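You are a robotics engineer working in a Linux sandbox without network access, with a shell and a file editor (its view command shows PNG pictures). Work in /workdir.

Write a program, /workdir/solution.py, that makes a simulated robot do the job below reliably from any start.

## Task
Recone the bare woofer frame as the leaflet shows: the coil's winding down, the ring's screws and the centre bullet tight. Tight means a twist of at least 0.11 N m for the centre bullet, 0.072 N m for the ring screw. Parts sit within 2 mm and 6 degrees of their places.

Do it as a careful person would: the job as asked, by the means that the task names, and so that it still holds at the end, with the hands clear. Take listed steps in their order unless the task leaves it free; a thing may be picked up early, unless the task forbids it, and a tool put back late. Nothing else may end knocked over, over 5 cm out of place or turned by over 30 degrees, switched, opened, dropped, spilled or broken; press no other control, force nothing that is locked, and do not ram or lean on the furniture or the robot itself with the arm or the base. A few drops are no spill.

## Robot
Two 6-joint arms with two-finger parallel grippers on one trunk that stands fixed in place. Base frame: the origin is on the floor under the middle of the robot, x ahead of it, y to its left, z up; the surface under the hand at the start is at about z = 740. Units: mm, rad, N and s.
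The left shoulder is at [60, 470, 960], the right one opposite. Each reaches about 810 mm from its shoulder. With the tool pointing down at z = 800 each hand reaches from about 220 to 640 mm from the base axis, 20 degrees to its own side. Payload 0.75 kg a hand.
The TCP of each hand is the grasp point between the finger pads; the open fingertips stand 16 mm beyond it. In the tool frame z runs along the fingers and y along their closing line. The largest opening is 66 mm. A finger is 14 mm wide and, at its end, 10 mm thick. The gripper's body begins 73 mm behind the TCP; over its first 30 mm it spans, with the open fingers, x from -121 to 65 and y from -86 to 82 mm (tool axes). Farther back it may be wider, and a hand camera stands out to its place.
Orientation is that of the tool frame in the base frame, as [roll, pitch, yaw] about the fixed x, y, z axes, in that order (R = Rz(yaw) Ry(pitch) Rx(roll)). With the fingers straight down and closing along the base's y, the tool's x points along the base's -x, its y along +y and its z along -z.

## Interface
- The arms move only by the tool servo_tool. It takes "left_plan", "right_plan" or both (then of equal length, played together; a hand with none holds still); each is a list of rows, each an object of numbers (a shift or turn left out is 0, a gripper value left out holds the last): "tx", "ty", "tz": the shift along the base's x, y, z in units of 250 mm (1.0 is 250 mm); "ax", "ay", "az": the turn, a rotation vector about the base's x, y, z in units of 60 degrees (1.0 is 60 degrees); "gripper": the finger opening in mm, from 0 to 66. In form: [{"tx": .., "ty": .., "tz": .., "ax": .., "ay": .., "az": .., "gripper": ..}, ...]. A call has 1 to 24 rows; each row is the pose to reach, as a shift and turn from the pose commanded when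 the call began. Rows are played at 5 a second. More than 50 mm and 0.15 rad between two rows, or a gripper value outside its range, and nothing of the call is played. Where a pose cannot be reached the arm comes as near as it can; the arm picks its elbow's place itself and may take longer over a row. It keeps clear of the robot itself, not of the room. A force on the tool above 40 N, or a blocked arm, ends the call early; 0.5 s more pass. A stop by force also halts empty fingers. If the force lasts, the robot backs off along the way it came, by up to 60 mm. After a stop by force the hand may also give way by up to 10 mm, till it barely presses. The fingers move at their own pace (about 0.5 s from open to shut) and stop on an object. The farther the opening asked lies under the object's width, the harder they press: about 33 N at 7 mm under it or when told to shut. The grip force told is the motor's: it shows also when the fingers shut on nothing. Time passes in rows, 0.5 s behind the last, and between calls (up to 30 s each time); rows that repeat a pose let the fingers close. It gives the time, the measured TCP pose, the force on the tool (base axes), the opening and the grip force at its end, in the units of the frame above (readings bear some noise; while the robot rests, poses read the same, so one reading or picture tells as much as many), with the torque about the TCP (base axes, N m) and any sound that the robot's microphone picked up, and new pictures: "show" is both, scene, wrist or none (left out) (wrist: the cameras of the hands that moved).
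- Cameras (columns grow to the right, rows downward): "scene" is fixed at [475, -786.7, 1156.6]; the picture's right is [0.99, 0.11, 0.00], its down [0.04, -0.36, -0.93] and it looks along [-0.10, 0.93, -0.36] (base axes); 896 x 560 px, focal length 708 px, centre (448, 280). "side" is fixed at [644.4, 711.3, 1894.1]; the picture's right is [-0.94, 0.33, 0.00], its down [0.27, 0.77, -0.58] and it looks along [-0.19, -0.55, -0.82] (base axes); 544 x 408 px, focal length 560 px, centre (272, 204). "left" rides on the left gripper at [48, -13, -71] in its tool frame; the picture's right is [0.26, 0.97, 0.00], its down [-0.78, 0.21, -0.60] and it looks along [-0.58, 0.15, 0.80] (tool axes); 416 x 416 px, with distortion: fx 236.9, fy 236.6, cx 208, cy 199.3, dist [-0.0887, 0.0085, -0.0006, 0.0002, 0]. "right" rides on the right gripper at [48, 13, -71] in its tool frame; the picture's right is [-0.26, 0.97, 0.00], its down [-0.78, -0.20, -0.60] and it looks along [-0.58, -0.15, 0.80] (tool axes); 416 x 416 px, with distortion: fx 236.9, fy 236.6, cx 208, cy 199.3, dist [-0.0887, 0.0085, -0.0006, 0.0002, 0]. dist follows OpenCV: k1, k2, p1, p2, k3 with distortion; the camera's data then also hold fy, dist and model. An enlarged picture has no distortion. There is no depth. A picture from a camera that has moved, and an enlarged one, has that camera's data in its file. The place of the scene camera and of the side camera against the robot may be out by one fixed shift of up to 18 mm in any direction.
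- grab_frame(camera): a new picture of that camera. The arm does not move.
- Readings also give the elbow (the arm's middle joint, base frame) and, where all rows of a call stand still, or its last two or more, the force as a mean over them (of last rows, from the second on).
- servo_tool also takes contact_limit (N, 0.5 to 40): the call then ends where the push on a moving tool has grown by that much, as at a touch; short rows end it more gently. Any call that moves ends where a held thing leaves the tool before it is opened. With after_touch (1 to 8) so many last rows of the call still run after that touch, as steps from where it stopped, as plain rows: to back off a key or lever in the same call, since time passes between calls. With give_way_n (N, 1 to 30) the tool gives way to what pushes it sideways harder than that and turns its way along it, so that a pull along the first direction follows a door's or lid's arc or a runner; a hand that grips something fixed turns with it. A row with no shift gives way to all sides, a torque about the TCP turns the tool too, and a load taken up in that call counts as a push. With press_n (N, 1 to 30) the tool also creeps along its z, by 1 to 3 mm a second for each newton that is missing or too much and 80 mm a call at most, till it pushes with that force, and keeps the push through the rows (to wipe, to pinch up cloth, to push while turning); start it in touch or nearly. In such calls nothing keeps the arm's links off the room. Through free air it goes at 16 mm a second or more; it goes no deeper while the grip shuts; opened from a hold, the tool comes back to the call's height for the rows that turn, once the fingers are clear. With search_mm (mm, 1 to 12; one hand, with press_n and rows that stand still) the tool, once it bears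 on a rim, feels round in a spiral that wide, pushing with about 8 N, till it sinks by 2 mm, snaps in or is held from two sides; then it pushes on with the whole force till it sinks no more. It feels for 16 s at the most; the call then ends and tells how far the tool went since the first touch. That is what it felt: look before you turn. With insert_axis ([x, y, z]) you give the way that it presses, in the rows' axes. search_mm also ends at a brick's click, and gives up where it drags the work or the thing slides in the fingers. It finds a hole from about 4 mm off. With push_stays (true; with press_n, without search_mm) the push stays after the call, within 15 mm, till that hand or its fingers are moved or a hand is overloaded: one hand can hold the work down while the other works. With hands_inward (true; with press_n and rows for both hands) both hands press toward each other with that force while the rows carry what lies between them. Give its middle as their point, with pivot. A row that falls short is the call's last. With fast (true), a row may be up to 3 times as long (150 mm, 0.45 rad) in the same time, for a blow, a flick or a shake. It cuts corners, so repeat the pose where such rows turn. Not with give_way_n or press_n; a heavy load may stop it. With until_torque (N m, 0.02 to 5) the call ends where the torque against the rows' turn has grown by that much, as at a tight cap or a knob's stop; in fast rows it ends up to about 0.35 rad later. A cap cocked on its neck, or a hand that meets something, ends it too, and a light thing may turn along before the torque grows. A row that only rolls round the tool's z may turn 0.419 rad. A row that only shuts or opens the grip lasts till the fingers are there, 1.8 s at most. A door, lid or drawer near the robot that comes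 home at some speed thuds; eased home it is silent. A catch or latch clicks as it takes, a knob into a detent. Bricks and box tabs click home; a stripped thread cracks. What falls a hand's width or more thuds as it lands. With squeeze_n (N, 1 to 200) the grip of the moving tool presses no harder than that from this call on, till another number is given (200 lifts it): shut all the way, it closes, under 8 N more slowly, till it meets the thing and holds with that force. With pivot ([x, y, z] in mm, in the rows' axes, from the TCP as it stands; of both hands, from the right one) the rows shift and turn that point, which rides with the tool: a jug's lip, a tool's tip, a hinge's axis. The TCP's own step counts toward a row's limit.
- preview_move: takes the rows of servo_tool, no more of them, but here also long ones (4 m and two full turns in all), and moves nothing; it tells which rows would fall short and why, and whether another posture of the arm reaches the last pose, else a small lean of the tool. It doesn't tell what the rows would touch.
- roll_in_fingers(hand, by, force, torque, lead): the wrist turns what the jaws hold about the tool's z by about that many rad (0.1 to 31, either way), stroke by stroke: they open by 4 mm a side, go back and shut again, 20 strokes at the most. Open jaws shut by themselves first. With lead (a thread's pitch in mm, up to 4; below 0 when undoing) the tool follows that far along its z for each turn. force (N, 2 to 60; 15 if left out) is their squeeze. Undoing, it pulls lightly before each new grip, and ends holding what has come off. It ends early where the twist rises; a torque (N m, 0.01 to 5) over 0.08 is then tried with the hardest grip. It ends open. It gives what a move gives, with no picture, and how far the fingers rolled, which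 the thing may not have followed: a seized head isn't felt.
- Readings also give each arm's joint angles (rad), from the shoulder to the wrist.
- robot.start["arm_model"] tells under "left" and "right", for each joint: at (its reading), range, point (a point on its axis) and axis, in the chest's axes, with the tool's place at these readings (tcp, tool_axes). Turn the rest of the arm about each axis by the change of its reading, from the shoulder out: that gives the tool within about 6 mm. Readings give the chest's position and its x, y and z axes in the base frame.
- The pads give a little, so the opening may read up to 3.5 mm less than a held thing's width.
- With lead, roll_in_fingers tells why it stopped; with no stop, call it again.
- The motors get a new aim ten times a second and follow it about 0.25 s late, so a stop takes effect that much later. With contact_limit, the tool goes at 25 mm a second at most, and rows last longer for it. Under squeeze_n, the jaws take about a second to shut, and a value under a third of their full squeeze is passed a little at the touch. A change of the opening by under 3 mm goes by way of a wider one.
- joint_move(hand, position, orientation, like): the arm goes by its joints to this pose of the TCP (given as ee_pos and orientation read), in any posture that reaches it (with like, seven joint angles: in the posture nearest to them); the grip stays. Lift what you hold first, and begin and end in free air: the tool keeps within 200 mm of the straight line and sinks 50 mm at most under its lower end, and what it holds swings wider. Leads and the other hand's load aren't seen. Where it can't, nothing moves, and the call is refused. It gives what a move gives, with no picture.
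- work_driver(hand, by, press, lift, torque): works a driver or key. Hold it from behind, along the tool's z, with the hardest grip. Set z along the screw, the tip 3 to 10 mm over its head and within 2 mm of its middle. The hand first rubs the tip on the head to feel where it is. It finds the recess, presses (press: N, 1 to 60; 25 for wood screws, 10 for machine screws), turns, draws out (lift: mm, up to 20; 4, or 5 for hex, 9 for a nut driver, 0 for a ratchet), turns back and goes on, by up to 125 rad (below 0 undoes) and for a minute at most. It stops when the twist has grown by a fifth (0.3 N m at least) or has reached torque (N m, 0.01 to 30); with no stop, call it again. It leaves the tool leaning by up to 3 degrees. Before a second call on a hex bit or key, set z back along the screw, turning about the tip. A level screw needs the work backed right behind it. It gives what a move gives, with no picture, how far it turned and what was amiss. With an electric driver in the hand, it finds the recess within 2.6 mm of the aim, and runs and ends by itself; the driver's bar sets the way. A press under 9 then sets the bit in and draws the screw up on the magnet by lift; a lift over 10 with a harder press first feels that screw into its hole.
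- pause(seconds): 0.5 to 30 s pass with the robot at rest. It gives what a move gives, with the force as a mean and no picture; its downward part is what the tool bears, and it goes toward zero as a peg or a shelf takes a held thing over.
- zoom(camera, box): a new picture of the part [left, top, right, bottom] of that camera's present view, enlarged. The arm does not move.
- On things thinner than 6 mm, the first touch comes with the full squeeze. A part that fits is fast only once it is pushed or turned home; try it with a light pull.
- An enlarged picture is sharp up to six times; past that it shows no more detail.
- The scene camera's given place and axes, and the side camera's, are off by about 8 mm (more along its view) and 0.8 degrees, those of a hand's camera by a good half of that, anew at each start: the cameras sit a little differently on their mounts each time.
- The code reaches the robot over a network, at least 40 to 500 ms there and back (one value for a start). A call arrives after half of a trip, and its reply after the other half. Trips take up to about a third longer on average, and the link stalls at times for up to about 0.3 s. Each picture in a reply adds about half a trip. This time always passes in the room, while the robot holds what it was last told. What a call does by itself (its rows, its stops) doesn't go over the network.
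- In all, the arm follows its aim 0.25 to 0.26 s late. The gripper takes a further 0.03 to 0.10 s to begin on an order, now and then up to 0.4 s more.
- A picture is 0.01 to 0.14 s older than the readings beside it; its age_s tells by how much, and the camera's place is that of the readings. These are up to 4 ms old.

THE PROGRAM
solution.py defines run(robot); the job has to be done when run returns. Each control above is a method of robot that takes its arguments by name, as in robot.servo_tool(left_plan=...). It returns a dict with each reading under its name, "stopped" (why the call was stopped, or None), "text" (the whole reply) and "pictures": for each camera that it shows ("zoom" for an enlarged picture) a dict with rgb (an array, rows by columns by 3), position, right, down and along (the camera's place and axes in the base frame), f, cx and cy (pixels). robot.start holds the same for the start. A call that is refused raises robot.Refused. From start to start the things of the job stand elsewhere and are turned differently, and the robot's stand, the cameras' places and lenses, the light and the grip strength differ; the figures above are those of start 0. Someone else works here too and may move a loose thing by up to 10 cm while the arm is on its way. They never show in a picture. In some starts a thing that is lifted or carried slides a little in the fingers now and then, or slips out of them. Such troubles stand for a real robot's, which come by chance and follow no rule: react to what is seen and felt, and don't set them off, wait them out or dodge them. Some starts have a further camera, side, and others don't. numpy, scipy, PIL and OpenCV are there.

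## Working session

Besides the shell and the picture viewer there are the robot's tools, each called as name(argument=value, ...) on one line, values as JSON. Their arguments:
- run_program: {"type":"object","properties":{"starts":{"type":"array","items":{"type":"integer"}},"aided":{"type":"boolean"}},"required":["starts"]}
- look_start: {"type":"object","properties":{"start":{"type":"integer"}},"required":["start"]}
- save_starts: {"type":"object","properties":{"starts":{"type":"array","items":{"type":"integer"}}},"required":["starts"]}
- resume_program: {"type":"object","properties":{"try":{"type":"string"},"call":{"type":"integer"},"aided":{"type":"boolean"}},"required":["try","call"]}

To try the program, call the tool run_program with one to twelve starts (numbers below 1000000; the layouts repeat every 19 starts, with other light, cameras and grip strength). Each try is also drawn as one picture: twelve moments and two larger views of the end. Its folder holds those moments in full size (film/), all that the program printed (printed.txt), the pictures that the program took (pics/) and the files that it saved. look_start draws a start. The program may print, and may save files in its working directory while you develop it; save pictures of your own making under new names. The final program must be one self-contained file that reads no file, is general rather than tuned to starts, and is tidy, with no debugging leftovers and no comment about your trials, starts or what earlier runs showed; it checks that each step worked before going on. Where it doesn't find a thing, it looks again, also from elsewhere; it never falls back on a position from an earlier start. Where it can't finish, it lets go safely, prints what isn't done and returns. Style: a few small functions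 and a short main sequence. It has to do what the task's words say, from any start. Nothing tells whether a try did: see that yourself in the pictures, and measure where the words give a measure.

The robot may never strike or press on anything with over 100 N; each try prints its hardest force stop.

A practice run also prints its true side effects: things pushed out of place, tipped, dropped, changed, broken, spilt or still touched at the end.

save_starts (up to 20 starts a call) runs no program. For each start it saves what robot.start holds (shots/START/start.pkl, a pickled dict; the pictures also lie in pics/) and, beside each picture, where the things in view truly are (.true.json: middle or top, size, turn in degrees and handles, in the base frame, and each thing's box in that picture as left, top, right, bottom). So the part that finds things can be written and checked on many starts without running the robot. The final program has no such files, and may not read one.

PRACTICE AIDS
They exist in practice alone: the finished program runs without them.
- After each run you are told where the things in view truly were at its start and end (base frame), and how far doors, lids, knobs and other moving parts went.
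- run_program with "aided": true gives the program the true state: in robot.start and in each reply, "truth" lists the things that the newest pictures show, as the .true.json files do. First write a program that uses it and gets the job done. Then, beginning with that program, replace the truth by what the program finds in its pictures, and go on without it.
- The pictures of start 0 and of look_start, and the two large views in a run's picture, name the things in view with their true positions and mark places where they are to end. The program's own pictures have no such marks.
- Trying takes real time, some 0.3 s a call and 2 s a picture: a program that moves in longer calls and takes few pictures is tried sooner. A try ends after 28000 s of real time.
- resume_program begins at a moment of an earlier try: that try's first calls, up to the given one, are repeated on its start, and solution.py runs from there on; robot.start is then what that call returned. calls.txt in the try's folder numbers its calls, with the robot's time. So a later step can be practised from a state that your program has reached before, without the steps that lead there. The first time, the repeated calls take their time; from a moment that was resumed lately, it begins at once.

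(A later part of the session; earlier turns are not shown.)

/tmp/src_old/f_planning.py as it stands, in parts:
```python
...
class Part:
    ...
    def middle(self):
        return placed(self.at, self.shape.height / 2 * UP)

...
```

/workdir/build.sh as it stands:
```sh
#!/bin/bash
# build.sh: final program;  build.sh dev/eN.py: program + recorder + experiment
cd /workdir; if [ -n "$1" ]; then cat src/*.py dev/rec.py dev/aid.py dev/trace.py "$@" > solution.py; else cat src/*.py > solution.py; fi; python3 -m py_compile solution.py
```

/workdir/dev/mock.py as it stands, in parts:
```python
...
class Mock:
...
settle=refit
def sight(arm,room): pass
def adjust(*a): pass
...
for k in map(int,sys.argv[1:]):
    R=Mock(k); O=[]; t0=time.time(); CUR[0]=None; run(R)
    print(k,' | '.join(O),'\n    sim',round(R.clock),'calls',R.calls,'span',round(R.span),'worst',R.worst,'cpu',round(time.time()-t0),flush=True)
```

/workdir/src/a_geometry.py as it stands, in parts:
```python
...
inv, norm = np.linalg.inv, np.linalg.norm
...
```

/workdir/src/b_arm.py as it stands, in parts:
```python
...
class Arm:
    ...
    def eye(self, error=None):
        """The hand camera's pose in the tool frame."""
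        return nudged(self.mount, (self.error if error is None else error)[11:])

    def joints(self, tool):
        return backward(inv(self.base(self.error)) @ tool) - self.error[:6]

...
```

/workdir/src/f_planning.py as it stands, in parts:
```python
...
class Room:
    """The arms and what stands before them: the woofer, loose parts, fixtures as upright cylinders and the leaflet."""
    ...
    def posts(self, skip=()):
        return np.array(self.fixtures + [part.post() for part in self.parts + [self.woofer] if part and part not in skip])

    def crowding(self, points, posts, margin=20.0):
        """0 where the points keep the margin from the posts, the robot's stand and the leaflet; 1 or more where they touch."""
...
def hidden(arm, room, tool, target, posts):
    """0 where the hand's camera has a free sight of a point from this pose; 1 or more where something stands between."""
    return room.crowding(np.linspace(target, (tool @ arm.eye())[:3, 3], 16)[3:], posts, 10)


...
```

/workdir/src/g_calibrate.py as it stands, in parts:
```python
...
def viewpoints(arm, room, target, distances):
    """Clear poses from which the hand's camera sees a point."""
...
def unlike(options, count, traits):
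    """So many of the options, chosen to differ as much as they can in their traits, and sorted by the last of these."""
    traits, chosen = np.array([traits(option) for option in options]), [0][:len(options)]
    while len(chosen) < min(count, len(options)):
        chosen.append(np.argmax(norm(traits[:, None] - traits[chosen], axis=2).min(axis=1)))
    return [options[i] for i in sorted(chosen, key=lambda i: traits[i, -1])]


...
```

run_program(starts=[2,4,5,6,7,8,10,12,3,14,1,9], aided=true)

```text
start 2: the program ran to its end; ended at 90 s after 37 calls; force stops 0; side effects: none; picture: runs/027_start2/film.png
truly, at the start (base frame, mm): bare woofer frame middle [371.0, 114.0, 776.0], turned -177.0 degrees; voice coil middle [504.0, 117.0, 760.0], turned -15.0 degrees; spider ring middle [329.0, 324.0, 754.0], turned -94.0 degrees; paper cone middle [470.0, 334.0, 758.0], turned 40.0 degrees; clamp ring middle [387.0, -117.0, 744.0], turned -52.0 degrees; centre bullet middle [519.0, 179.0, 777.0], turned 157.0 degrees; ring screw middle [295.0, -64.0, 749.0], turned 105.0 degrees; ring screw middle [471.0, 210.0, 749.0], turned -37.0 degrees; ring screw middle [491.0, 49.0, 749.0], turned 20.0 degrees; ring screw middle [481.0, -68.0, 749.0], turned -44.0 degrees; electric cross screwdriver middle [549.0, -147.0, 899.0], turned -90.0 degrees; way bar (green end pushed in: it drives in; red: o middle [544.0, -147.0, 848.0], slid to 5.0 (shut -5.0, open 5.0); cross screwdriver middle [550.0, -234.0, 841.0], turned -90.0 degrees; electric cross screwdriver shaft middle [550.0, -147.0, 795.0], turned to -0.0 degrees (shut 0.0, open 360.0)
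truly, at the end (base frame, mm): bare woofer frame middle [371.0, 114.0, 776.0], turned -177.0 degrees; voice coil middle [504.0, 117.0, 760.0], turned -15.0 degrees; spider ring middle [329.0, 324.0, 754.0], turned -94.0 degrees; paper cone middle [470.0, 334.0, 758.0], turned 40.0 degrees; clamp ring middle [387.0, -117.0, 744.0], turned -52.0 degrees; centre bullet middle [519.0, 179.0, 777.0], turned 157.0 degrees; ring screw middle [295.0, -64.0, 749.0], turned 105.0 degrees; ring screw middle [471.0, 210.0, 749.0], turned -37.0 degrees; ring screw middle [491.0, 49.0, 749.0], turned 20.0 degrees; ring screw middle [481.0, -68.0, 749.0], turned -44.0 degrees; scrap tray middle [420.0, -490.0, 754.0], turned -90.0 degrees; cross screwdriver middle [550.0, -234.0, 841.0], turned -90.0 degrees; electric cross screwdriver middle [549.0, -147.0, 899.0], turned -90.0 degrees; mini-speaker body middle [380.0, -680.0, 767.0], turned -90.0 degrees
truly, parts that move: way bar (green end pushed in: it drives in; red: o slides from -5 (shut) to 5 (open) mm: 5 at the start, 5 to 5 on the way, 5 at the end; electric cross screwdriver shaft turns from 0 (shut) to 360 (open) degrees: -0 at the start, -0 to -0 on the way, -0 at the end
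Trying again: the left camera's views of the frame do not agree.
Trying again: the left camera's views of the frame do not agree.
Trying again: the left camera's views of the frame do not agree.
Stopped: the left camera's views of the frame do not agree. Not done: coil, spider, cone, ring, screw, bullet.

start 4: the program ran to its end; ended at 103 s after 39 calls; force stops 0; side effects: none; picture: runs/027_start4/film.png
truly, at the start (base frame, mm): bare woofer frame middle [412.0, 29.0, 776.0], turned -86.0 degrees; voice coil middle [373.0, 170.0, 760.0], turned -99.0 degrees; spider ring middle [388.0, 285.0, 754.0], turned -99.0 degrees; paper cone middle [569.0, 221.0, 759.0], turned -20.0 degrees; clamp ring middle [446.0, -176.0, 744.0], turned -85.0 degrees; centre bullet middle [591.0, 89.0, 777.0], turned 45.0 degrees; ring screw middle [424.0, 189.0, 749.0], turned -112.0 degrees; ring screw middle [518.0, 8.0, 749.0], turned 101.0 degrees; ring screw middle [475.0, -80.0, 749.0], turned 157.0 degrees; ring screw middle [362.0, -79.0, 749.0], turned 10.0 degrees; electric cross screwdriver middle [599.0, -198.0, 899.0], turned -90.0 degrees; way bar (green end pushed in: it drives in; red: o middle [594.0, -198.0, 848.0], slid to 5.0 (shut -5.0, open 5.0); electric cross screwdriver shaft middle [600.0, -198.0, 795.0], turned to -0.0 degrees (shut 0.0, open 360.0); cross screwdriver middle [600.0, -284.0, 841.0], turned -90.0 degrees
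truly, at the end (base frame, mm): bare woofer frame middle [412.0, 29.0, 776.0], turned -86.0 degrees; voice coil middle [373.0, 170.0, 760.0], turned -99.0 degrees; spider ring middle [388.0, 285.0, 754.0], turned -99.0 degrees; paper cone middle [569.0, 221.0, 759.0], turned -20.0 degrees; clamp ring middle [446.0, -176.0, 744.0], turned -85.0 degrees; centre bullet middle [591.0, 89.0, 777.0], turned 45.0 degrees; ring screw middle [424.0, 189.0, 749.0], turned -112.0 degrees; ring screw middle [518.0, 8.0, 749.0], turned 101.0 degrees; ring screw middle [475.0, -80.0, 749.0], turned 157.0 degrees; ring screw middle [362.0, -79.0, 749.0], turned 10.0 degrees; scrap tray middle [470.0, -540.0, 754.0], turned -90.0 degrees; cross screwdriver middle [600.0, -284.0, 841.0], turned -90.0 degrees
truly, parts that move: way bar (green end pushed in: it drives in; red: o slides from -5 (shut) to 5 (open) mm: 5 at the start, 5 to 5 on the way, 5 at the end; electric cross screwdriver shaft turns from 0 (shut) to 360 (open) degrees: -0 at the start, -0 to -0 on the way, -0 at the end
Trying again: the left camera's views of the frame do not agree.
Trying again: the left camera's views of the frame do not agree.
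Trying again: the left camera's views of the frame do not agree.
Stopped: the left camera's views of the frame do not agree. Not done: coil, spider, cone, ring, screw, bullet.

start 5: the program ran to its end; ended at 102 s after 38 calls; force stops 0; side effects: none; picture: runs/027_start5/film.png
truly, at the start (base frame, mm): bare woofer frame middle [373.0, 53.0, 776.0], turned -94.0 degrees; voice coil middle [492.0, 117.0, 760.0], turned 159.0 degrees; spider ring middle [333.0, 283.0, 754.0], turned -95.0 degrees; paper cone middle [475.0, 230.0, 762.0], turned -90.0 degrees; clamp ring middle [377.0, -219.0, 744.0], turned -133.0 degrees; centre bullet middle [570.0, 113.0, 777.0], turned -121.0 degrees; ring screw middle [314.0, -57.0, 749.0], turned -1.0 degrees; ring screw middle [558.0, 57.0, 749.0], turned 14.0 degrees; ring screw middle [483.0, -17.0, 749.0], turned 89.0 degrees; ring screw middle [462.0, -52.0, 749.0], turned 172.0 degrees; electric cross screwdriver middle [549.0, -198.0, 899.0], turned -90.0 degrees; way bar (green end pushed in: it drives in; red: o middle [544.0, -198.0, 848.0], slid to 5.0 (shut -5.0, open 5.0); cross screwdriver middle [550.0, -284.0, 841.0], turned -90.0 degrees; electric cross screwdriver shaft middle [550.0, -198.0, 795.0], turned to -0.0 degrees (shut 0.0, open 360.0)
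truly, at the end (base frame, mm): bare woofer frame middle [373.0, 53.0, 776.0], turned -94.0 degrees; voice coil middle [492.0, 117.0, 760.0], turned 159.0 degrees; spider ring middle [333.0, 283.0, 754.0], turned -95.0 degrees; paper cone middle [475.0, 230.0, 762.0], turned -90.0 degrees; clamp ring middle [377.0, -219.0, 744.0], turned -133.0 degrees; centre bullet middle [570.0, 113.0, 777.0], turned -121.0 degrees; ring screw middle [314.0, -57.0, 749.0], turned -1.0 degrees; ring screw middle [558.0, 57.0, 749.0], turned 14.0 degrees; ring screw middle [483.0, -17.0, 749.0], turned 89.0 degrees; ring screw middle [462.0, -52.0, 749.0], turned 172.0 degrees; cross screwdriver middle [550.0, -284.0, 841.0], turned -90.0 degrees; scrap tray middle [420.0, -540.0, 754.0], turned -90.0 degrees; electric cross screwdriver middle [549.0, -198.0, 899.0], turned -90.0 degrees; way bar (green end pushed in: it drives in; red: o middle [544.0, -198.0, 848.0], slid to 5.0 (shut -5.0, open 5.0)
truly, parts that move: way bar (green end pushed in: it drives in; red: o slides from -5 (shut) to 5 (open) mm: 5 at the start, 5 to 5 on the way, 5 at the end; electric cross screwdriver shaft turns from 0 (shut) to 360 (open) degrees: -0 at the start, -0 to -0 on the way, -0 at the end
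Trying again: the left camera's views of the frame do not agree.
Trying again: the left camera's views of the frame do not agree.
Trying again: the left camera's views of the frame do not agree.
Stopped: the left camera's views of the frame do not agree. Not done: coil, spider, cone, ring, screw, bullet.

start 6: the program ran to its end; ended at 90 s after 36 calls; force stops 0; side effects: none; picture: runs/027_start6/film.png
truly, at the start (base frame, mm): bare woofer frame middle [415.0, -112.0, 776.0], turned -92.0 degrees; voice coil middle [342.0, 29.0, 760.0], turned -29.0 degrees; spider ring middle [335.0, 130.0, 754.0], turned -90.0 degrees; paper cone middle [520.0, 119.0, 755.0], turned 146.0 degrees; clamp ring middle [371.0, -304.0, 744.0], turned -77.0 degrees; centre bullet middle [550.0, -53.0, 777.0], turned 63.0 degrees; ring screw middle [579.0, -105.0, 749.0], turned 92.0 degrees; ring screw middle [547.0, -91.0, 749.0], turned 139.0 degrees; ring screw middle [282.0, -98.0, 749.0], turned -39.0 degrees; ring screw middle [609.0, -137.0, 749.0], turned -2.0 degrees; electric cross screwdriver middle [549.0, -348.0, 899.0], turned -90.0 degrees; way bar (green end pushed in: it drives in; red: o middle [544.0, -348.0, 848.0], slid to 5.0 (shut -5.0, open 5.0); cross screwdriver middle [550.0, -434.0, 841.0], turned -90.0 degrees; electric cross screwdriver shaft middle [550.0, -348.0, 795.0], turned to -0.0 degrees (shut 0.0, open 360.0); leaflet middle [763.0, -44.0, 873.0], turned -85.0 degrees; scrap tray middle [420.0, -690.0, 754.0], turned -90.0 degrees
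truly, at the end (base frame, mm): bare woofer frame middle [415.0, -112.0, 776.0], turned -92.0 degrees; voice coil middle [342.0, 29.0, 760.0], turned -29.0 degrees; spider ring middle [335.0, 130.0, 754.0], turned -90.0 degrees; paper cone middle [520.0, 119.0, 755.0], turned 146.0 degrees; clamp ring middle [371.0, -304.0, 744.0], turned -77.0 degrees; centre bullet middle [550.0, -53.0, 777.0], turned 63.0 degrees; ring screw middle [579.0, -105.0, 749.0], turned 92.0 degrees; ring screw middle [547.0, -91.0, 749.0], turned 139.0 degrees; ring screw middle [282.0, -98.0, 749.0], turned -39.0 degrees; ring screw middle [609.0, -137.0, 749.0], turned -2.0 degrees; electric cross screwdriver middle [549.0, -348.0, 899.0], turned -90.0 degrees; cross screwdriver middle [550.0, -434.0, 841.0], turned -90.0 degrees; way bar (green end pushed in: it drives in; red: o middle [544.0, -348.0, 848.0], slid to 5.0 (shut -5.0, open 5.0); electric cross screwdriver shaft middle [550.0, -348.0, 795.0], turned to -0.0 degrees (shut 0.0, open 360.0)
truly, parts that move: way bar (green end pushed in: it drives in; red: o slides from -5 (shut) to 5 (open) mm: 5 at the start, 5 to 5 on the way, 5 at the end; electric cross screwdriver shaft turns from 0 (shut) to 360 (open) degrees: -0 at the start, -0 to -0 on the way, -0 at the end
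Trying again: the left camera's views of the frame do not agree.
Trying again: the left camera's views of the frame do not agree.
Trying again: the left camera's views of the frame do not agree.
Stopped: the left camera's views of the frame do not agree. Not done: coil, spider, cone, ring, screw, bullet.

start 7: the program ran to its end; ended at 96 s after 40 calls; force stops 0; side effects: none; picture: runs/027_start7/film.png
truly, at the start (base frame, mm): bare woofer frame middle [351.0, -48.0, 776.0], turned 91.0 degrees; voice coil middle [491.0, 69.0, 760.0], turned -23.0 degrees; spider ring middle [335.0, 230.0, 754.0], turned -90.0 degrees; paper cone middle [475.0, 180.0, 762.0], turned -90.0 degrees; clamp ring middle [401.0, -321.0, 744.0], turned -98.0 degrees; centre bullet middle [480.0, -94.0, 777.0], turned 9.0 degrees; ring screw middle [294.0, 117.0, 749.0], turned -154.0 degrees; ring screw middle [358.0, -189.0, 749.0], turned -5.0 degrees; ring screw middle [381.0, 98.0, 749.0], turned -101.0 degrees; ring screw middle [567.0, 175.0, 749.0], turned -47.0 degrees; electric cross screwdriver middle [549.0, -248.0, 899.0], turned -90.0 degrees; way bar (green end pushed in: it drives in; red: o middle [544.0, -248.0, 848.0], slid to 5.0 (shut -5.0, open 5.0); electric cross screwdriver shaft middle [550.0, -248.0, 795.0], turned to -0.0 degrees (shut 0.0, open 360.0); cross screwdriver middle [550.0, -334.0, 841.0], turned -90.0 degrees
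truly, at the end (base frame, mm): bare woofer frame middle [351.0, -48.0, 776.0], turned 91.0 degrees; voice coil middle [491.0, 69.0, 760.0], turned -23.0 degrees; spider ring middle [335.0, 230.0, 754.0], turned -90.0 degrees; paper cone middle [475.0, 180.0, 762.0], turned -90.0 degrees; clamp ring middle [401.0, -321.0, 744.0], turned -98.0 degrees; centre bullet middle [480.0, -94.0, 777.0], turned 9.0 degrees; ring screw middle [294.0, 117.0, 749.0], turned -154.0 degrees; ring screw middle [358.0, -189.0, 749.0], turned -5.0 degrees; ring screw middle [381.0, 98.0, 749.0], turned -101.0 degrees; ring screw middle [567.0, 175.0, 749.0], turned -47.0 degrees; cross screwdriver middle [550.0, -334.0, 841.0], turned -90.0 degrees; electric cross screwdriver middle [549.0, -248.0, 899.0], turned -90.0 degrees; scrap tray middle [420.0, -590.0, 754.0], turned -90.0 degrees; way bar (green end pushed in: it drives in; red: o middle [544.0, -248.0, 848.0], slid to 5.0 (shut -5.0, open 5.0); electric cross screwdriver shaft middle [550.0, -248.0, 795.0], turned to -0.0 degrees (shut 0.0, open 360.0)
truly, parts that move: way bar (green end pushed in: it drives in; red: o slides from -5 (shut) to 5 (open) mm: 5 at the start, 5 to 5 on the way, 5 at the end; electric cross screwdriver shaft turns from 0 (shut) to 360 (open) degrees: -0 at the start, -0 to -0 on the way, -0 at the end
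Trying again: the left camera's views of the frame do not agree.
Trying again: the left camera's views of the frame do not agree.
Trying again: the left camera's views of the frame do not agree.
Stopped: the left camera's views of the frame do not agree. Not done: coil, spider, cone, ring, screw, bullet.

start 8: the program ran to its end; ended at 93 s after 36 calls; force stops 0; side effects: none; picture: runs/027_start8/film.png
truly, at the start (base frame, mm): bare woofer frame middle [365.0, -76.0, 776.0], turned 85.0 degrees; voice coil middle [535.0, -64.0, 760.0], turned 160.0 degrees; spider ring middle [335.0, 130.0, 754.0], turned -90.0 degrees; paper cone middle [517.0, 114.0, 758.0], turned -146.0 degrees; clamp ring middle [385.0, -320.0, 744.0], turned -90.0 degrees; centre bullet middle [573.0, -128.0, 777.0], turned 90.0 degrees; ring screw middle [297.0, 43.0, 749.0], turned 61.0 degrees; ring screw middle [426.0, -426.0, 749.0], turned -48.0 degrees; ring screw middle [477.0, -270.0, 749.0], turned 46.0 degrees; ring screw middle [359.0, -207.0, 749.0], turned -61.0 degrees; electric cross screwdriver middle [549.0, -347.0, 899.0], turned -90.0 degrees; way bar (green end pushed in: it drives in; red: o middle [544.0, -347.0, 848.0], slid to 5.0 (shut -5.0, open 5.0); cross screwdriver middle [550.0, -434.0, 841.0], turned -90.0 degrees; electric cross screwdriver shaft middle [550.0, -347.0, 795.0], turned to -0.0 degrees (shut 0.0, open 360.0)
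truly, at the end (base frame, mm): bare woofer frame middle [365.0, -76.0, 776.0], turned 85.0 degrees; voice coil middle [535.0, -64.0, 760.0], turned 160.0 degrees; spider ring middle [335.0, 130.0, 754.0], turned -90.0 degrees; paper cone middle [517.0, 114.0, 758.0], turned -146.0 degrees; clamp ring middle [385.0, -320.0, 744.0], turned -90.0 degrees; centre bullet middle [573.0, -128.0, 777.0], turned 90.0 degrees; ring screw middle [297.0, 43.0, 749.0], turned 61.0 degrees; ring screw middle [426.0, -426.0, 749.0], turned -48.0 degrees; ring screw middle [477.0, -270.0, 749.0], turned 46.0 degrees; ring screw middle [359.0, -207.0, 749.0], turned -61.0 degrees; electric cross screwdriver middle [549.0, -347.0, 899.0], turned -90.0 degrees; cross screwdriver middle [550.0, -434.0, 841.0], turned -90.0 degrees; way bar (green end pushed in: it drives in; red: o middle [544.0, -347.0, 848.0], slid to 5.0 (shut -5.0, open 5.0); electric cross screwdriver shaft middle [550.0, -347.0, 795.0], turned to -0.0 degrees (shut 0.0, open 360.0)
truly, parts that move: way bar (green end pushed in: it drives in; red: o slides from -5 (shut) to 5 (open) mm: 5 at the start, 5 to 5 on the way, 5 at the end; electric cross screwdriver shaft turns from 0 (shut) to 360 (open) degrees: -0 at the start, -0 to -0 on the way, -0 at the end
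Trying again: the left camera's views of the frame do not agree.
Trying again: the left camera's views of the frame do not agree.
Trying again: the left camera's views of the frame do not agree.
Stopped: the left camera's views of the frame do not agree. Not done: coil, spider, cone, ring, screw, bullet.

start 10: the program ran to its end; ended at 91 s after 35 calls; force stops 0; side effects: none; picture: runs/027_start10/film.png
truly, at the start (base frame, mm): bare woofer frame middle [377.0, 22.0, 776.0], turned -87.0 degrees; voice coil middle [316.0, 398.0, 760.0], turned 11.0 degrees; spider ring middle [335.0, 280.0, 754.0], turned -90.0 degrees; paper cone middle [464.0, 281.0, 758.0], turned -126.0 degrees; clamp ring middle [361.0, -159.0, 744.0], turned -95.0 degrees; centre bullet middle [517.0, 156.0, 777.0], turned 169.0 degrees; ring screw middle [455.0, 150.0, 749.0], turned 104.0 degrees; ring screw middle [472.0, -127.0, 749.0], turned 177.0 degrees; ring screw middle [421.0, -244.0, 749.0], turned -151.0 degrees; ring screw middle [479.0, -69.0, 749.0], turned -163.0 degrees; electric cross screwdriver middle [549.0, -198.0, 899.0], turned -90.0 degrees; way bar (green end pushed in: it drives in; red: o middle [544.0, -198.0, 848.0], slid to 5.0 (shut -5.0, open 5.0); cross screwdriver middle [550.0, -284.0, 841.0], turned -90.0 degrees; electric cross screwdriver shaft middle [550.0, -198.0, 795.0], turned to -0.0 degrees (shut 0.0, open 360.0)
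truly, at the end (base frame, mm): bare woofer frame middle [377.0, 22.0, 776.0], turned -87.0 degrees; voice coil middle [316.0, 398.0, 760.0], turned 11.0 degrees; spider ring middle [335.0, 280.0, 754.0], turned -90.0 degrees; paper cone middle [464.0, 281.0, 758.0], turned -126.0 degrees; clamp ring middle [361.0, -159.0, 744.0], turned -95.0 degrees; centre bullet middle [517.0, 156.0, 777.0], turned 169.0 degrees; ring screw middle [455.0, 150.0, 749.0], turned 104.0 degrees; ring screw middle [472.0, -127.0, 749.0], turned 177.0 degrees; ring screw middle [421.0, -244.0, 749.0], turned -151.0 degrees; ring screw middle [479.0, -69.0, 749.0], turned -163.0 degrees; scrap tray middle [420.0, -540.0, 754.0], turned -90.0 degrees; cross screwdriver middle [550.0, -284.0, 841.0], turned -90.0 degrees; electric cross screwdriver middle [549.0, -198.0, 899.0], turned -90.0 degrees; way bar (green end pushed in: it drives in; red: o middle [544.0, -198.0, 848.0], slid to 5.0 (shut -5.0, open 5.0)
truly, parts that move: way bar (green end pushed in: it drives in; red: o slides from -5 (shut) to 5 (open) mm: 5 at the start, 5 to 5 on the way, 5 at the end; electric cross screwdriver shaft turns from 0 (shut) to 360 (open) degrees: -0 at the start, -0 to -0 on the way, -0 at the end
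Trying again: the left camera's views of the frame do not agree.
Trying again: the left camera's views of the frame do not agree.
Trying again: the left camera's views of the frame do not agree.
Stopped: the left camera's views of the frame do not agree. Not done: coil, spider, cone, ring, screw, bullet.

start 12: the program ran to its end; ended at 88 s after 35 calls; force stops 0; side effects: none; picture: runs/027_start12/film.png
truly, at the start (base frame, mm): bare woofer frame middle [331.0, -43.0, 776.0], turned -84.0 degrees; voice coil middle [515.0, 28.0, 760.0], turned 142.0 degrees; spider ring middle [289.0, 179.0, 754.0], turned -83.0 degrees; paper cone middle [449.0, 235.0, 754.0], turned 170.0 degrees; clamp ring middle [316.0, -282.0, 744.0], turned -72.0 degrees; centre bullet middle [518.0, 81.0, 777.0], turned 123.0 degrees; ring screw middle [436.0, -61.0, 749.0], turned -100.0 degrees; ring screw middle [333.0, -282.0, 749.0], turned -59.0 degrees; ring screw middle [432.0, -295.0, 749.0], turned -141.0 degrees; ring screw middle [495.0, -33.0, 749.0], turned 142.0 degrees; electric cross screwdriver middle [499.0, -298.0, 899.0], turned -90.0 degrees; cross screwdriver middle [500.0, -384.0, 841.0], turned -90.0 degrees; way bar (green end pushed in: it drives in; red: o middle [494.0, -298.0, 848.0], slid to 5.0 (shut -5.0, open 5.0); electric cross screwdriver shaft middle [500.0, -298.0, 795.0], turned to -0.0 degrees (shut 0.0, open 360.0); scrap tray middle [370.0, -640.0, 754.0], turned -90.0 degrees; glue bottle middle [800.0, -430.0, 827.0], turned -90.0 degrees
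truly, at the end (base frame, mm): bare woofer frame middle [331.0, -43.0, 776.0], turned -84.0 degrees; voice coil middle [515.0, 28.0, 760.0], turned 142.0 degrees; spider ring middle [289.0, 179.0, 754.0], turned -83.0 degrees; paper cone middle [449.0, 235.0, 754.0], turned 170.0 degrees; clamp ring middle [316.0, -282.0, 744.0], turned -72.0 degrees; centre bullet middle [518.0, 81.0, 777.0], turned 123.0 degrees; ring screw middle [436.0, -61.0, 749.0], turned -100.0 degrees; ring screw middle [333.0, -282.0, 749.0], turned -59.0 degrees; ring screw middle [432.0, -295.0, 749.0], turned -141.0 degrees; ring screw middle [495.0, -33.0, 749.0], turned 142.0 degrees; electric cross screwdriver middle [499.0, -298.0, 899.0], turned -90.0 degrees; cross screwdriver middle [500.0, -384.0, 841.0], turned -90.0 degrees; way bar (green end pushed in: it drives in; red: o middle [494.0, -298.0, 848.0], slid to 5.0 (shut -5.0, open 5.0); electric cross screwdriver shaft middle [500.0, -298.0, 795.0], turned to -0.0 degrees (shut 0.0, open 360.0); scrap tray middle [370.0, -640.0, 754.0], turned -90.0 degrees
truly, parts that move: way bar (green end pushed in: it drives in; red: o slides from -5 (shut) to 5 (open) mm: 5 at the start, 5 to 5 on the way, 5 at the end; electric cross screwdriver shaft turns from 0 (shut) to 360 (open) degrees: -0 at the start, -0 to -0 on the way, -0 at the end
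Trying again: the left camera's views of the frame do not agree.
Trying again: the left camera's views of the frame do not agree.
Trying again: the left camera's views of the frame do not agree.
Stopped: the left camera's views of the frame do not agree. Not done: coil, spider, cone, ring, screw, bullet.

start 3: the program crashed; ended at 87 s after 34 calls; force stops 0; side effects: none; picture: runs/027_start3/film.png
truly, at the start (base frame, mm): bare woofer frame middle [395.0, -33.0, 776.0], turned 97.0 degrees; voice coil middle [346.0, 326.0, 760.0], turned 85.0 degrees; spider ring middle [330.0, 224.0, 754.0], turned -93.0 degrees; paper cone middle [502.0, 287.0, 754.0], turned 58.0 degrees; clamp ring middle [405.0, -257.0, 744.0], turned -79.0 degrees; centre bullet middle [555.0, 13.0, 777.0], turned -114.0 degrees; ring screw middle [563.0, 138.0, 749.0], turned 44.0 degrees; ring screw middle [329.0, 124.0, 749.0], turned -111.0 degrees; ring screw middle [434.0, -302.0, 748.0], turned 99.0 degrees; ring screw middle [502.0, 87.0, 749.0], turned 119.0 degrees; electric cross screwdriver middle [549.0, -248.0, 899.0], turned -90.0 degrees; way bar (green end pushed in: it drives in; red: o middle [544.0, -248.0, 848.0], slid to 5.0 (shut -5.0, open 5.0); cross screwdriver middle [550.0, -334.0, 841.0], turned -90.0 degrees; electric cross screwdriver shaft middle [550.0, -248.0, 795.0], turned to -0.0 degrees (shut 0.0, open 360.0)
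truly, at the end (base frame, mm): bare woofer frame middle [395.0, -33.0, 776.0], turned 97.0 degrees; voice coil middle [346.0, 326.0, 760.0], turned 85.0 degrees; spider ring middle [330.0, 224.0, 754.0], turned -93.0 degrees; paper cone middle [502.0, 287.0, 754.0], turned 58.0 degrees; clamp ring middle [405.0, -257.0, 744.0], turned -79.0 degrees; centre bullet middle [555.0, 13.0, 777.0], turned -114.0 degrees; ring screw middle [563.0, 138.0, 749.0], turned 44.0 degrees; ring screw middle [329.0, 124.0, 749.0], turned -111.0 degrees; ring screw middle [434.0, -302.0, 748.0], turned 99.0 degrees; ring screw middle [502.0, 87.0, 749.0], turned 119.0 degrees; cross screwdriver middle [550.0, -334.0, 841.0], turned -90.0 degrees; electric cross screwdriver middle [549.0, -248.0, 899.0], turned -90.0 degrees; way bar (green end pushed in: it drives in; red: o middle [544.0, -248.0, 848.0], slid to 5.0 (shut -5.0, open 5.0); scrap tray middle [420.0, -590.0, 754.0], turned -90.0 degrees
truly, parts that move: way bar (green end pushed in: it drives in; red: o slides from -5 (shut) to 5 (open) mm: 5 at the start, 5 to 5 on the way, 5 at the end; electric cross screwdriver shaft turns from 0 (shut) to 360 (open) degrees: -0 at the start, -0 to -0 on the way, -0 at the end
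Trying again: the left camera's views of the frame do not agree.
Trying again: the left camera's views of the frame do not agree.
Trying again: the left camera's views of the frame do not agree.
Traceback (most recent call last):
  File "solution.py", line 1285, in run
    def run(robot): recorded(robot,job)
                    ~~~~~~~~^^^^^^^^^^^
  File "solution.py", line 1219, in recorded
    try: job(R)
         ~~~^^^
  File "solution.py", line 1282, in job
    room=Room(R); persist(room,prepare); drops(room)
                  ~~~~~~~^^^^^^^^^^^^^^
  File "solution.py", line 1102, in persist
    return step(room, *arguments)
  File "solution.py", line 869, in prepare
    calibrate(room, 6, (250, 420))
    ~~~~~~~~~^^^^^^^^^^^^^^^^^^^^^
  File "solution.py", line 1199, in g
    try: r=f(*a,**k)
           ~^^^^^^^^
  File "solution.py", line 828, in calibrate
    raise Trouble(f"the {arm.name} camera's views of the frame do not agree")
<run_path>.Trouble: the left camera's views of the frame do not agree

start 14: the program crashed; ended at 88 s after 34 calls; force stops 0; side effects: none; picture: runs/027_start14/film.png
truly, at the start (base frame, mm): bare woofer frame middle [366.0, -10.0, 776.0], turned -4.0 degrees; voice coil middle [325.0, 119.0, 760.0], turned -123.0 degrees; spider ring middle [327.0, 226.0, 754.0], turned -90.0 degrees; paper cone middle [498.0, 230.0, 758.0], turned -73.0 degrees; clamp ring middle [387.0, -211.0, 744.0], turned -76.0 degrees; centre bullet middle [520.0, 57.0, 777.0], turned -82.0 degrees; ring screw middle [349.0, -216.0, 749.0], turned 72.0 degrees; ring screw middle [470.0, 97.0, 749.0], turned -156.0 degrees; ring screw middle [407.0, 103.0, 749.0], turned 118.0 degrees; ring screw middle [312.0, -189.0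, 748.0], turned -112.0 degrees; electric cross screwdriver middle [549.0, -248.0, 899.0], turned -90.0 degrees; way bar (green end pushed in: it drives in; red: o middle [544.0, -248.0, 848.0], slid to 5.0 (shut -5.0, open 5.0); electric cross screwdriver shaft middle [550.0, -248.0, 795.0], turned to -0.0 degrees (shut 0.0, open 360.0); cross screwdriver middle [550.0, -334.0, 841.0], turned -90.0 degrees
truly, at the end (base frame, mm): bare woofer frame middle [366.0, -10.0, 776.0], turned -4.0 degrees; voice coil middle [325.0, 119.0, 760.0], turned -123.0 degrees; spider ring middle [327.0, 226.0, 754.0], turned -90.0 degrees; paper cone middle [498.0, 230.0, 758.0], turned -73.0 degrees; clamp ring middle [387.0, -211.0, 744.0], turned -76.0 degrees; centre bullet middle [520.0, 57.0, 777.0], turned -82.0 degrees; ring screw middle [349.0, -216.0, 749.0], turned 72.0 degrees; ring screw middle [470.0, 97.0, 749.0], turned -156.0 degrees; ring screw middle [407.0, 103.0, 749.0], turned 118.0 degrees; ring screw middle [312.0, -189.0, 748.0], turned -112.0 degrees; cross screwdriver middle [550.0, -334.0, 841.0], turned -90.0 degrees; electric cross screwdriver middle [549.0, -248.0, 899.0], turned -90.0 degrees; way bar (green end pushed in: it drives in; red: o middle [544.0, -248.0, 848.0], slid to 5.0 (shut -5.0, open 5.0); scrap tray middle [420.0, -590.0, 754.0], turned -90.0 degrees; electric cross screwdriver shaft middle [550.0, -248.0, 795.0], turned to -0.0 degrees (shut 0.0, open 360.0)
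truly, parts that move: way bar (green end pushed in: it drives in; red: o slides from -5 (shut) to 5 (open) mm: 5 at the start, 5 to 5 on the way, 5 at the end; electric cross screwdriver shaft turns from 0 (shut) to 360 (open) degrees: -0 at the start, -0 to -0 on the way, -0 at the end
Trying again: the left camera's views of the frame do not agree.
Trying again: the left camera's views of the frame do not agree.
Trying again: the left camera's views of the frame do not agree.
Traceback (most recent call last):
  File "solution.py", line 1285, in run
    def run(robot): recorded(robot,job)
                    ~~~~~~~~^^^^^^^^^^^
  File "solution.py", line 1219, in recorded
    try: job(R)
         ~~~^^^
  File "solution.py", line 1282, in job
    room=Room(R); persist(room,prepare); drops(room)
                  ~~~~~~~^^^^^^^^^^^^^^
  File "solution.py", line 1102, in persist
    return step(room, *arguments)
  File "solution.py", line 869, in prepare
    calibrate(room, 6, (250, 420))
    ~~~~~~~~~^^^^^^^^^^^^^^^^^^^^^
  File "solution.py", line 1199, in g
    try: r=f(*a,**k)
           ~^^^^^^^^
  File "solution.py", line 828, in calibrate
    raise Trouble(f"the {arm.name} camera's views of the frame do not agree")
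<run_path>.Trouble: the left camera's views of the frame do not agree

start 1: the program crashed; ended at 89 s after 31 calls; force stops 0; side effects: none; picture: runs/027_start1/film.png
truly, at the start (base frame, mm): bare woofer frame middle [359.0, 81.0, 776.0], turned -102.0 degrees; voice coil middle [403.0, 203.0, 760.0], turned -100.0 degrees; spider ring middle [338.0, 323.0, 754.0], turned -87.0 degrees; paper cone middle [495.0, 355.0, 754.0], turned -139.0 degrees; clamp ring middle [392.0, -195.0, 744.0], turned 4.0 degrees; centre bullet middle [504.0, -91.0, 777.0], turned -97.0 degrees; ring screw middle [574.0, 85.0, 749.0], turned -17.0 degrees; ring screw middle [382.0, -83.0, 749.0], turned 5.0 degrees; ring screw middle [560.0, 216.0, 749.0], turned -150.0 degrees; ring screw middle [494.0, 101.0, 749.0], turned 118.0 degrees; electric cross screwdriver middle [549.0, -148.0, 899.0], turned -90.0 degrees; way bar (green end pushed in: it drives in; red: o middle [544.0, -148.0, 848.0], slid to 5.0 (shut -5.0, open 5.0); cross screwdriver middle [550.0, -234.0, 841.0], turned -90.0 degrees; electric cross screwdriver shaft middle [550.0, -148.0, 795.0], turned to -0.0 degrees (shut 0.0, open 360.0); leaflet middle [746.0, 225.0, 873.0], turned -84.0 degrees
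truly, at the end (base frame, mm): bare woofer frame middle [359.0, 81.0, 776.0], turned -102.0 degrees; voice coil middle [403.0, 203.0, 760.0], turned -100.0 degrees; spider ring middle [338.0, 323.0, 754.0], turned -87.0 degrees; paper cone middle [495.0, 355.0, 754.0], turned -139.0 degrees; clamp ring middle [392.0, -195.0, 744.0], turned 4.0 degrees; centre bullet middle [504.0, -91.0, 777.0], turned -97.0 degrees; ring screw middle [574.0, 85.0, 749.0], turned -17.0 degrees; ring screw middle [382.0, -83.0, 749.0], turned 5.0 degrees; ring screw middle [560.0, 216.0, 749.0], turned -150.0 degrees; ring screw middle [494.0, 101.0, 749.0], turned 118.0 degrees; scrap tray middle [420.0, -490.0, 754.0], turned -90.0 degrees; cross screwdriver middle [550.0, -234.0, 841.0], turned -90.0 degrees; electric cross screwdriver middle [549.0, -148.0, 899.0], turned -90.0 degrees; mini-speaker body middle [380.0, -680.0, 767.0], turned -90.0 degrees
truly, parts that move: way bar (green end pushed in: it drives in; red: o slides from -5 (shut) to 5 (open) mm: 5 at the start, 5 to 5 on the way, 5 at the end; electric cross screwdriver shaft turns from 0 (shut) to 360 (open) degrees: -0 at the start, -0 to -0 on the way, -0 at the end
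Trying again: the left camera's views of the frame do not agree.
Trying again: the left camera's views of the frame do not agree.
Trying again: the left camera's views of the frame do not agree.
Traceback (most recent call last):
  File "solution.py", line 1285, in run
    def run(robot): recorded(robot,job)
                    ~~~~~~~~^^^^^^^^^^^
  File "solution.py", line 1219, in recorded
    try: job(R)
         ~~~^^^
  File "solution.py", line 1282, in job
    room=Room(R); persist(room,prepare); drops(room)
                  ~~~~~~~^^^^^^^^^^^^^^
  File "solution.py", line 1102, in persist
    return step(room, *arguments)
  File "solution.py", line 869, in prepare
    calibrate(room, 6, (250, 420))
    ~~~~~~~~~^^^^^^^^^^^^^^^^^^^^^
  File "solution.py", line 1199, in g
    try: r=f(*a,**k)
           ~^^^^^^^^
  File "solution.py", line 828, in calibrate
    raise Trouble(f"the {arm.name} camera's views of the frame do not agree")
<run_path>.Trouble: the left camera's views of the frame do not agree

start 9: the program crashed; ended at 83 s after 32 calls; force stops 0; side effects: none; picture: runs/027_start9/film.png
truly, at the start (base frame, mm): bare woofer frame middle [368.0, -18.0, 776.0], turned -90.0 degrees; voice coil middle [324.0, 117.0, 760.0], turned 84.0 degrees; spider ring middle [335.0, 230.0, 754.0], turned -91.0 degrees; paper cone middle [475.0, 180.0, 762.0], turned -90.0 degrees; clamp ring middle [394.0, -254.0, 744.0], turned -91.0 degrees; centre bullet middle [528.0, 41.0, 777.0], turned -85.0 degrees; ring screw middle [376.0, -120.0, 749.0], turned 37.0 degrees; ring screw middle [596.0, 230.0, 749.0], turned -158.0 degrees; ring screw middle [491.0, 75.0, 749.0], turned 162.0 degrees; ring screw middle [332.0, -132.0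, 749.0], turned -76.0 degrees; electric cross screwdriver middle [549.0, -248.0, 899.0], turned -90.0 degrees; way bar (green end pushed in: it drives in; red: o middle [544.0, -248.0, 848.0], slid to 5.0 (shut -5.0, open 5.0); cross screwdriver middle [550.0, -334.0, 841.0], turned -90.0 degrees; electric cross screwdriver shaft middle [550.0, -248.0, 795.0], turned to -0.0 degrees (shut 0.0, open 360.0)
truly, at the end (base frame, mm): bare woofer frame middle [368.0, -18.0, 776.0], turned -90.0 degrees; voice coil middle [324.0, 117.0, 760.0], turned 84.0 degrees; spider ring middle [335.0, 230.0, 754.0], turned -91.0 degrees; paper cone middle [475.0, 180.0, 762.0], turned -90.0 degrees; clamp ring middle [394.0, -254.0, 744.0], turned -91.0 degrees; centre bullet middle [528.0, 41.0, 777.0], turned -85.0 degrees; ring screw middle [376.0, -120.0, 749.0], turned 37.0 degrees; ring screw middle [596.0, 230.0, 749.0], turned -158.0 degrees; ring screw middle [491.0, 75.0, 749.0], turned 162.0 degrees; ring screw middle [332.0, -132.0, 749.0], turned -76.0 degrees; cross screwdriver middle [550.0, -334.0, 841.0], turned -90.0 degrees; electric cross screwdriver middle [549.0, -248.0, 899.0], turned -90.0 degrees; way bar (green end pushed in: it drives in; red: o middle [544.0, -248.0, 848.0], slid to 5.0 (shut -5.0, open 5.0); scrap tray middle [420.0, -590.0, 754.0], turned -90.0 degrees; electric cross screwdriver shaft middle [550.0, -248.0, 795.0], turned to -0.0 degrees (shut 0.0, open 360.0)
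truly, parts that move: way bar (green end pushed in: it drives in; red: o slides from -5 (shut) to 5 (open) mm: 5 at the start, 5 to 5 on the way, 5 at the end; electric cross screwdriver shaft turns from 0 (shut) to 360 (open) degrees: -0 at the start, -0 to -0 on the way, -0 at the end
Trying again: the left camera's views of the frame do not agree.
Trying again: the left camera's views of the frame do not agree.
Trying again: the left camera's views of the frame do not agree.
Traceback (most recent call last):
  File "solution.py", line 1285, in run
    def run(robot): recorded(robot,job)
                    ~~~~~~~~^^^^^^^^^^^
  File "solution.py", line 1219, in recorded
    try: job(R)
         ~~~^^^
  File "solution.py", line 1282, in job
    room=Room(R); persist(room,prepare); drops(room)
                  ~~~~~~~^^^^^^^^^^^^^^
  File "solution.py", line 1102, in persist
    return step(room, *arguments)
  File "solution.py", line 869, in prepare
    calibrate(room, 6, (250, 420))
    ~~~~~~~~~^^^^^^^^^^^^^^^^^^^^^
  File "solution.py", line 1199, in g
    try: r=f(*a,**k)
           ~^^^^^^^^
  File "solution.py", line 828, in calibrate
    raise Trouble(f"the {arm.name} camera's views of the frame do not agree")
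<run_path>.Trouble: the left camera's views of the frame do not agree
```

```bash
cd /workdir && python3 - <<'E'
def sub(f,a,b):
    s=open(f).read(); assert s.count(a)==1,(f,a,s.count(a)); open(f,'w').write(s.replace(a,b))
sub('src/f_planning.py',"""    return room.crowding(np.linspace(target, (tool @ arm.eye())[:3, 3], 16)[3:], posts, 10)""",
"""    beside = posts[norm(posts[:, :2] - target[:2], axis=1) > posts[:, 2]]
    return room.crowding(np.linspace(target, (tool @ arm.eye())[:3, 3], 16)[3:], beside, 10)""")
sub('dev/mock.py',"def sight(arm,room): pass","SIGHTS=[]\ndef sight(arm,room): SIGHTS.append(arm.name[0])")
sub('dev/mock.py',"'calls',R.calls,","'calls',R.calls,'sights',len(SIGHTS),")
sub('dev/mock.py',"R=Mock(k); O=[];","R=Mock(k); O=[]; SIGHTS.clear();")
E
python3 dev/mock.py 2 & python3 dev/mock.py 7; wait
cat > dev/q32.py <<'E'
# offline: does the dev experiment's close-view selection work?
import sys; sys.argv=sys.argv[:1]
exec(open('dev/mock.py').read())
R=Mock(3); O=[]; room=Room(R); room.woofer=R.frame; room.parts=list(R.parts); room.fixtures=R.fix; room.leaflet=R.leaf
for p in R.parts:
    c=p.middle(); arm=room.arms[int(c[1]<0)]; t=time.time(); V=viewpoints(arm,room,c,(134,174)); U=unlike(V,4,lambda T:np.r_[3*(T@arm.eye())[:3,2],.2*arm.joints(T)[5]])
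    print(p.shape.name,c,len(V),round(time.time()-t,1),[(T@arm.eye())[:3,2].round(1).tolist() for T in U])
E
python3 dev/q32.py; ./build.sh dev/e18.py
```

```text
7 coi l t16 0.0+0.0 | spi l t8 0.0+0.1 | con l t16 0.0+0.0 | rin r t0 0.0+0.0 | scr l t0 0.0+0.0 [l 3.6 t1 s536] | scr r t0 0.0+0.0 [r 3.6 t1 s512] | scr l t8 0.0+0.0 [l 3.6 t2 s573] | scr l t16 0.0+0.0 [r 3.6 t1 s453] | bul r t0 0.1+0.0 [r 3.6 t2 s523] 
    sim 1421 calls 708 sights 26 span 583 worst (0, '') cpu 29
2 coi l t0 0.1+0.0 | spi l t0 0.0+0.0 | con l t0 0.0+0.0 | rin r t16 0.0+0.2 | scr l t0 0.0+0.0 [l 3.6 t1 s476] | scr r t16 0.0+0.0 [l 3.6 t1 s492] | scr r t24 0.0+0.1 [l 3.6 t1 s546] | scr l t16 0.2+0.0 [l 3.6 t1 s413] | bul l t0 0.0+0.0 [l 3.6 t2 s484] 
    sim 1439 calls 715 sights 26 span 584 worst (0, '') cpu 31
coil [346. 326. 760.] 121 0.4 [[-0.1, 0.1, -1.0], [0.4, -0.5, -0.8], [-0.6, -0.2, -0.8], [-0.3, -0.7, -0.7]]
spider [330. 224. 754.] 121 0.6 [[-0.6, 0.2, -0.8], [0.3, 0.5, -0.8], [0.3, -0.1, -0.9], [-0.3, -0.5, -0.8]]
cone [502. 287. 754.] 121 0.7 [[-0.4, 0.2, -0.9], [0.1, 0.8, -0.6], [0.3, 0.3, -0.9], [-0.2, -0.4, -0.9]]
ring [ 405. -257.  744.] 121 1.3 [[-0.2, 0.4, -0.9], [-0.1, -0.2, -1.0], [0.5, 0.1, -0.9], [-0.1, -0.6, -0.8]]
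bullet [555.  13. 777.] 50 1.2 [[0.2, 0.2, -1.0], [0.6, -0.2, -0.8], [0.5, -0.6, -0.6], [-0.3, -0.6, -0.8]]
screw [563. 138. 749.] 121 0.7 [[-0.0, 0.4, -0.9], [0.7, 0.3, -0.7], [0.3, -0.4, -0.9], [-0.3, -0.3, -0.9]]
screw [329. 124. 749.] 121 1.1 [[-0.7, -0.4, -0.7], [0.4, 0.3, -0.9], [0.2, -0.4, -0.9], [-0.4, -0.1, -0.9]]
screw [ 434. -302.  748.] 121 1.1 [[0.1, -0.5, -0.9], [0.0, 0.6, -0.8], [0.5, 0.5, -0.7], [0.4, 0.0, -0.9]]
screw [502.  87. 749.] 121 0.5 [[-0.3, 0.1, -0.9], [0.2, -0.0, -1.0], [0.4, -0.6, -0.7], [-0.3, -0.5, -0.8]]
```

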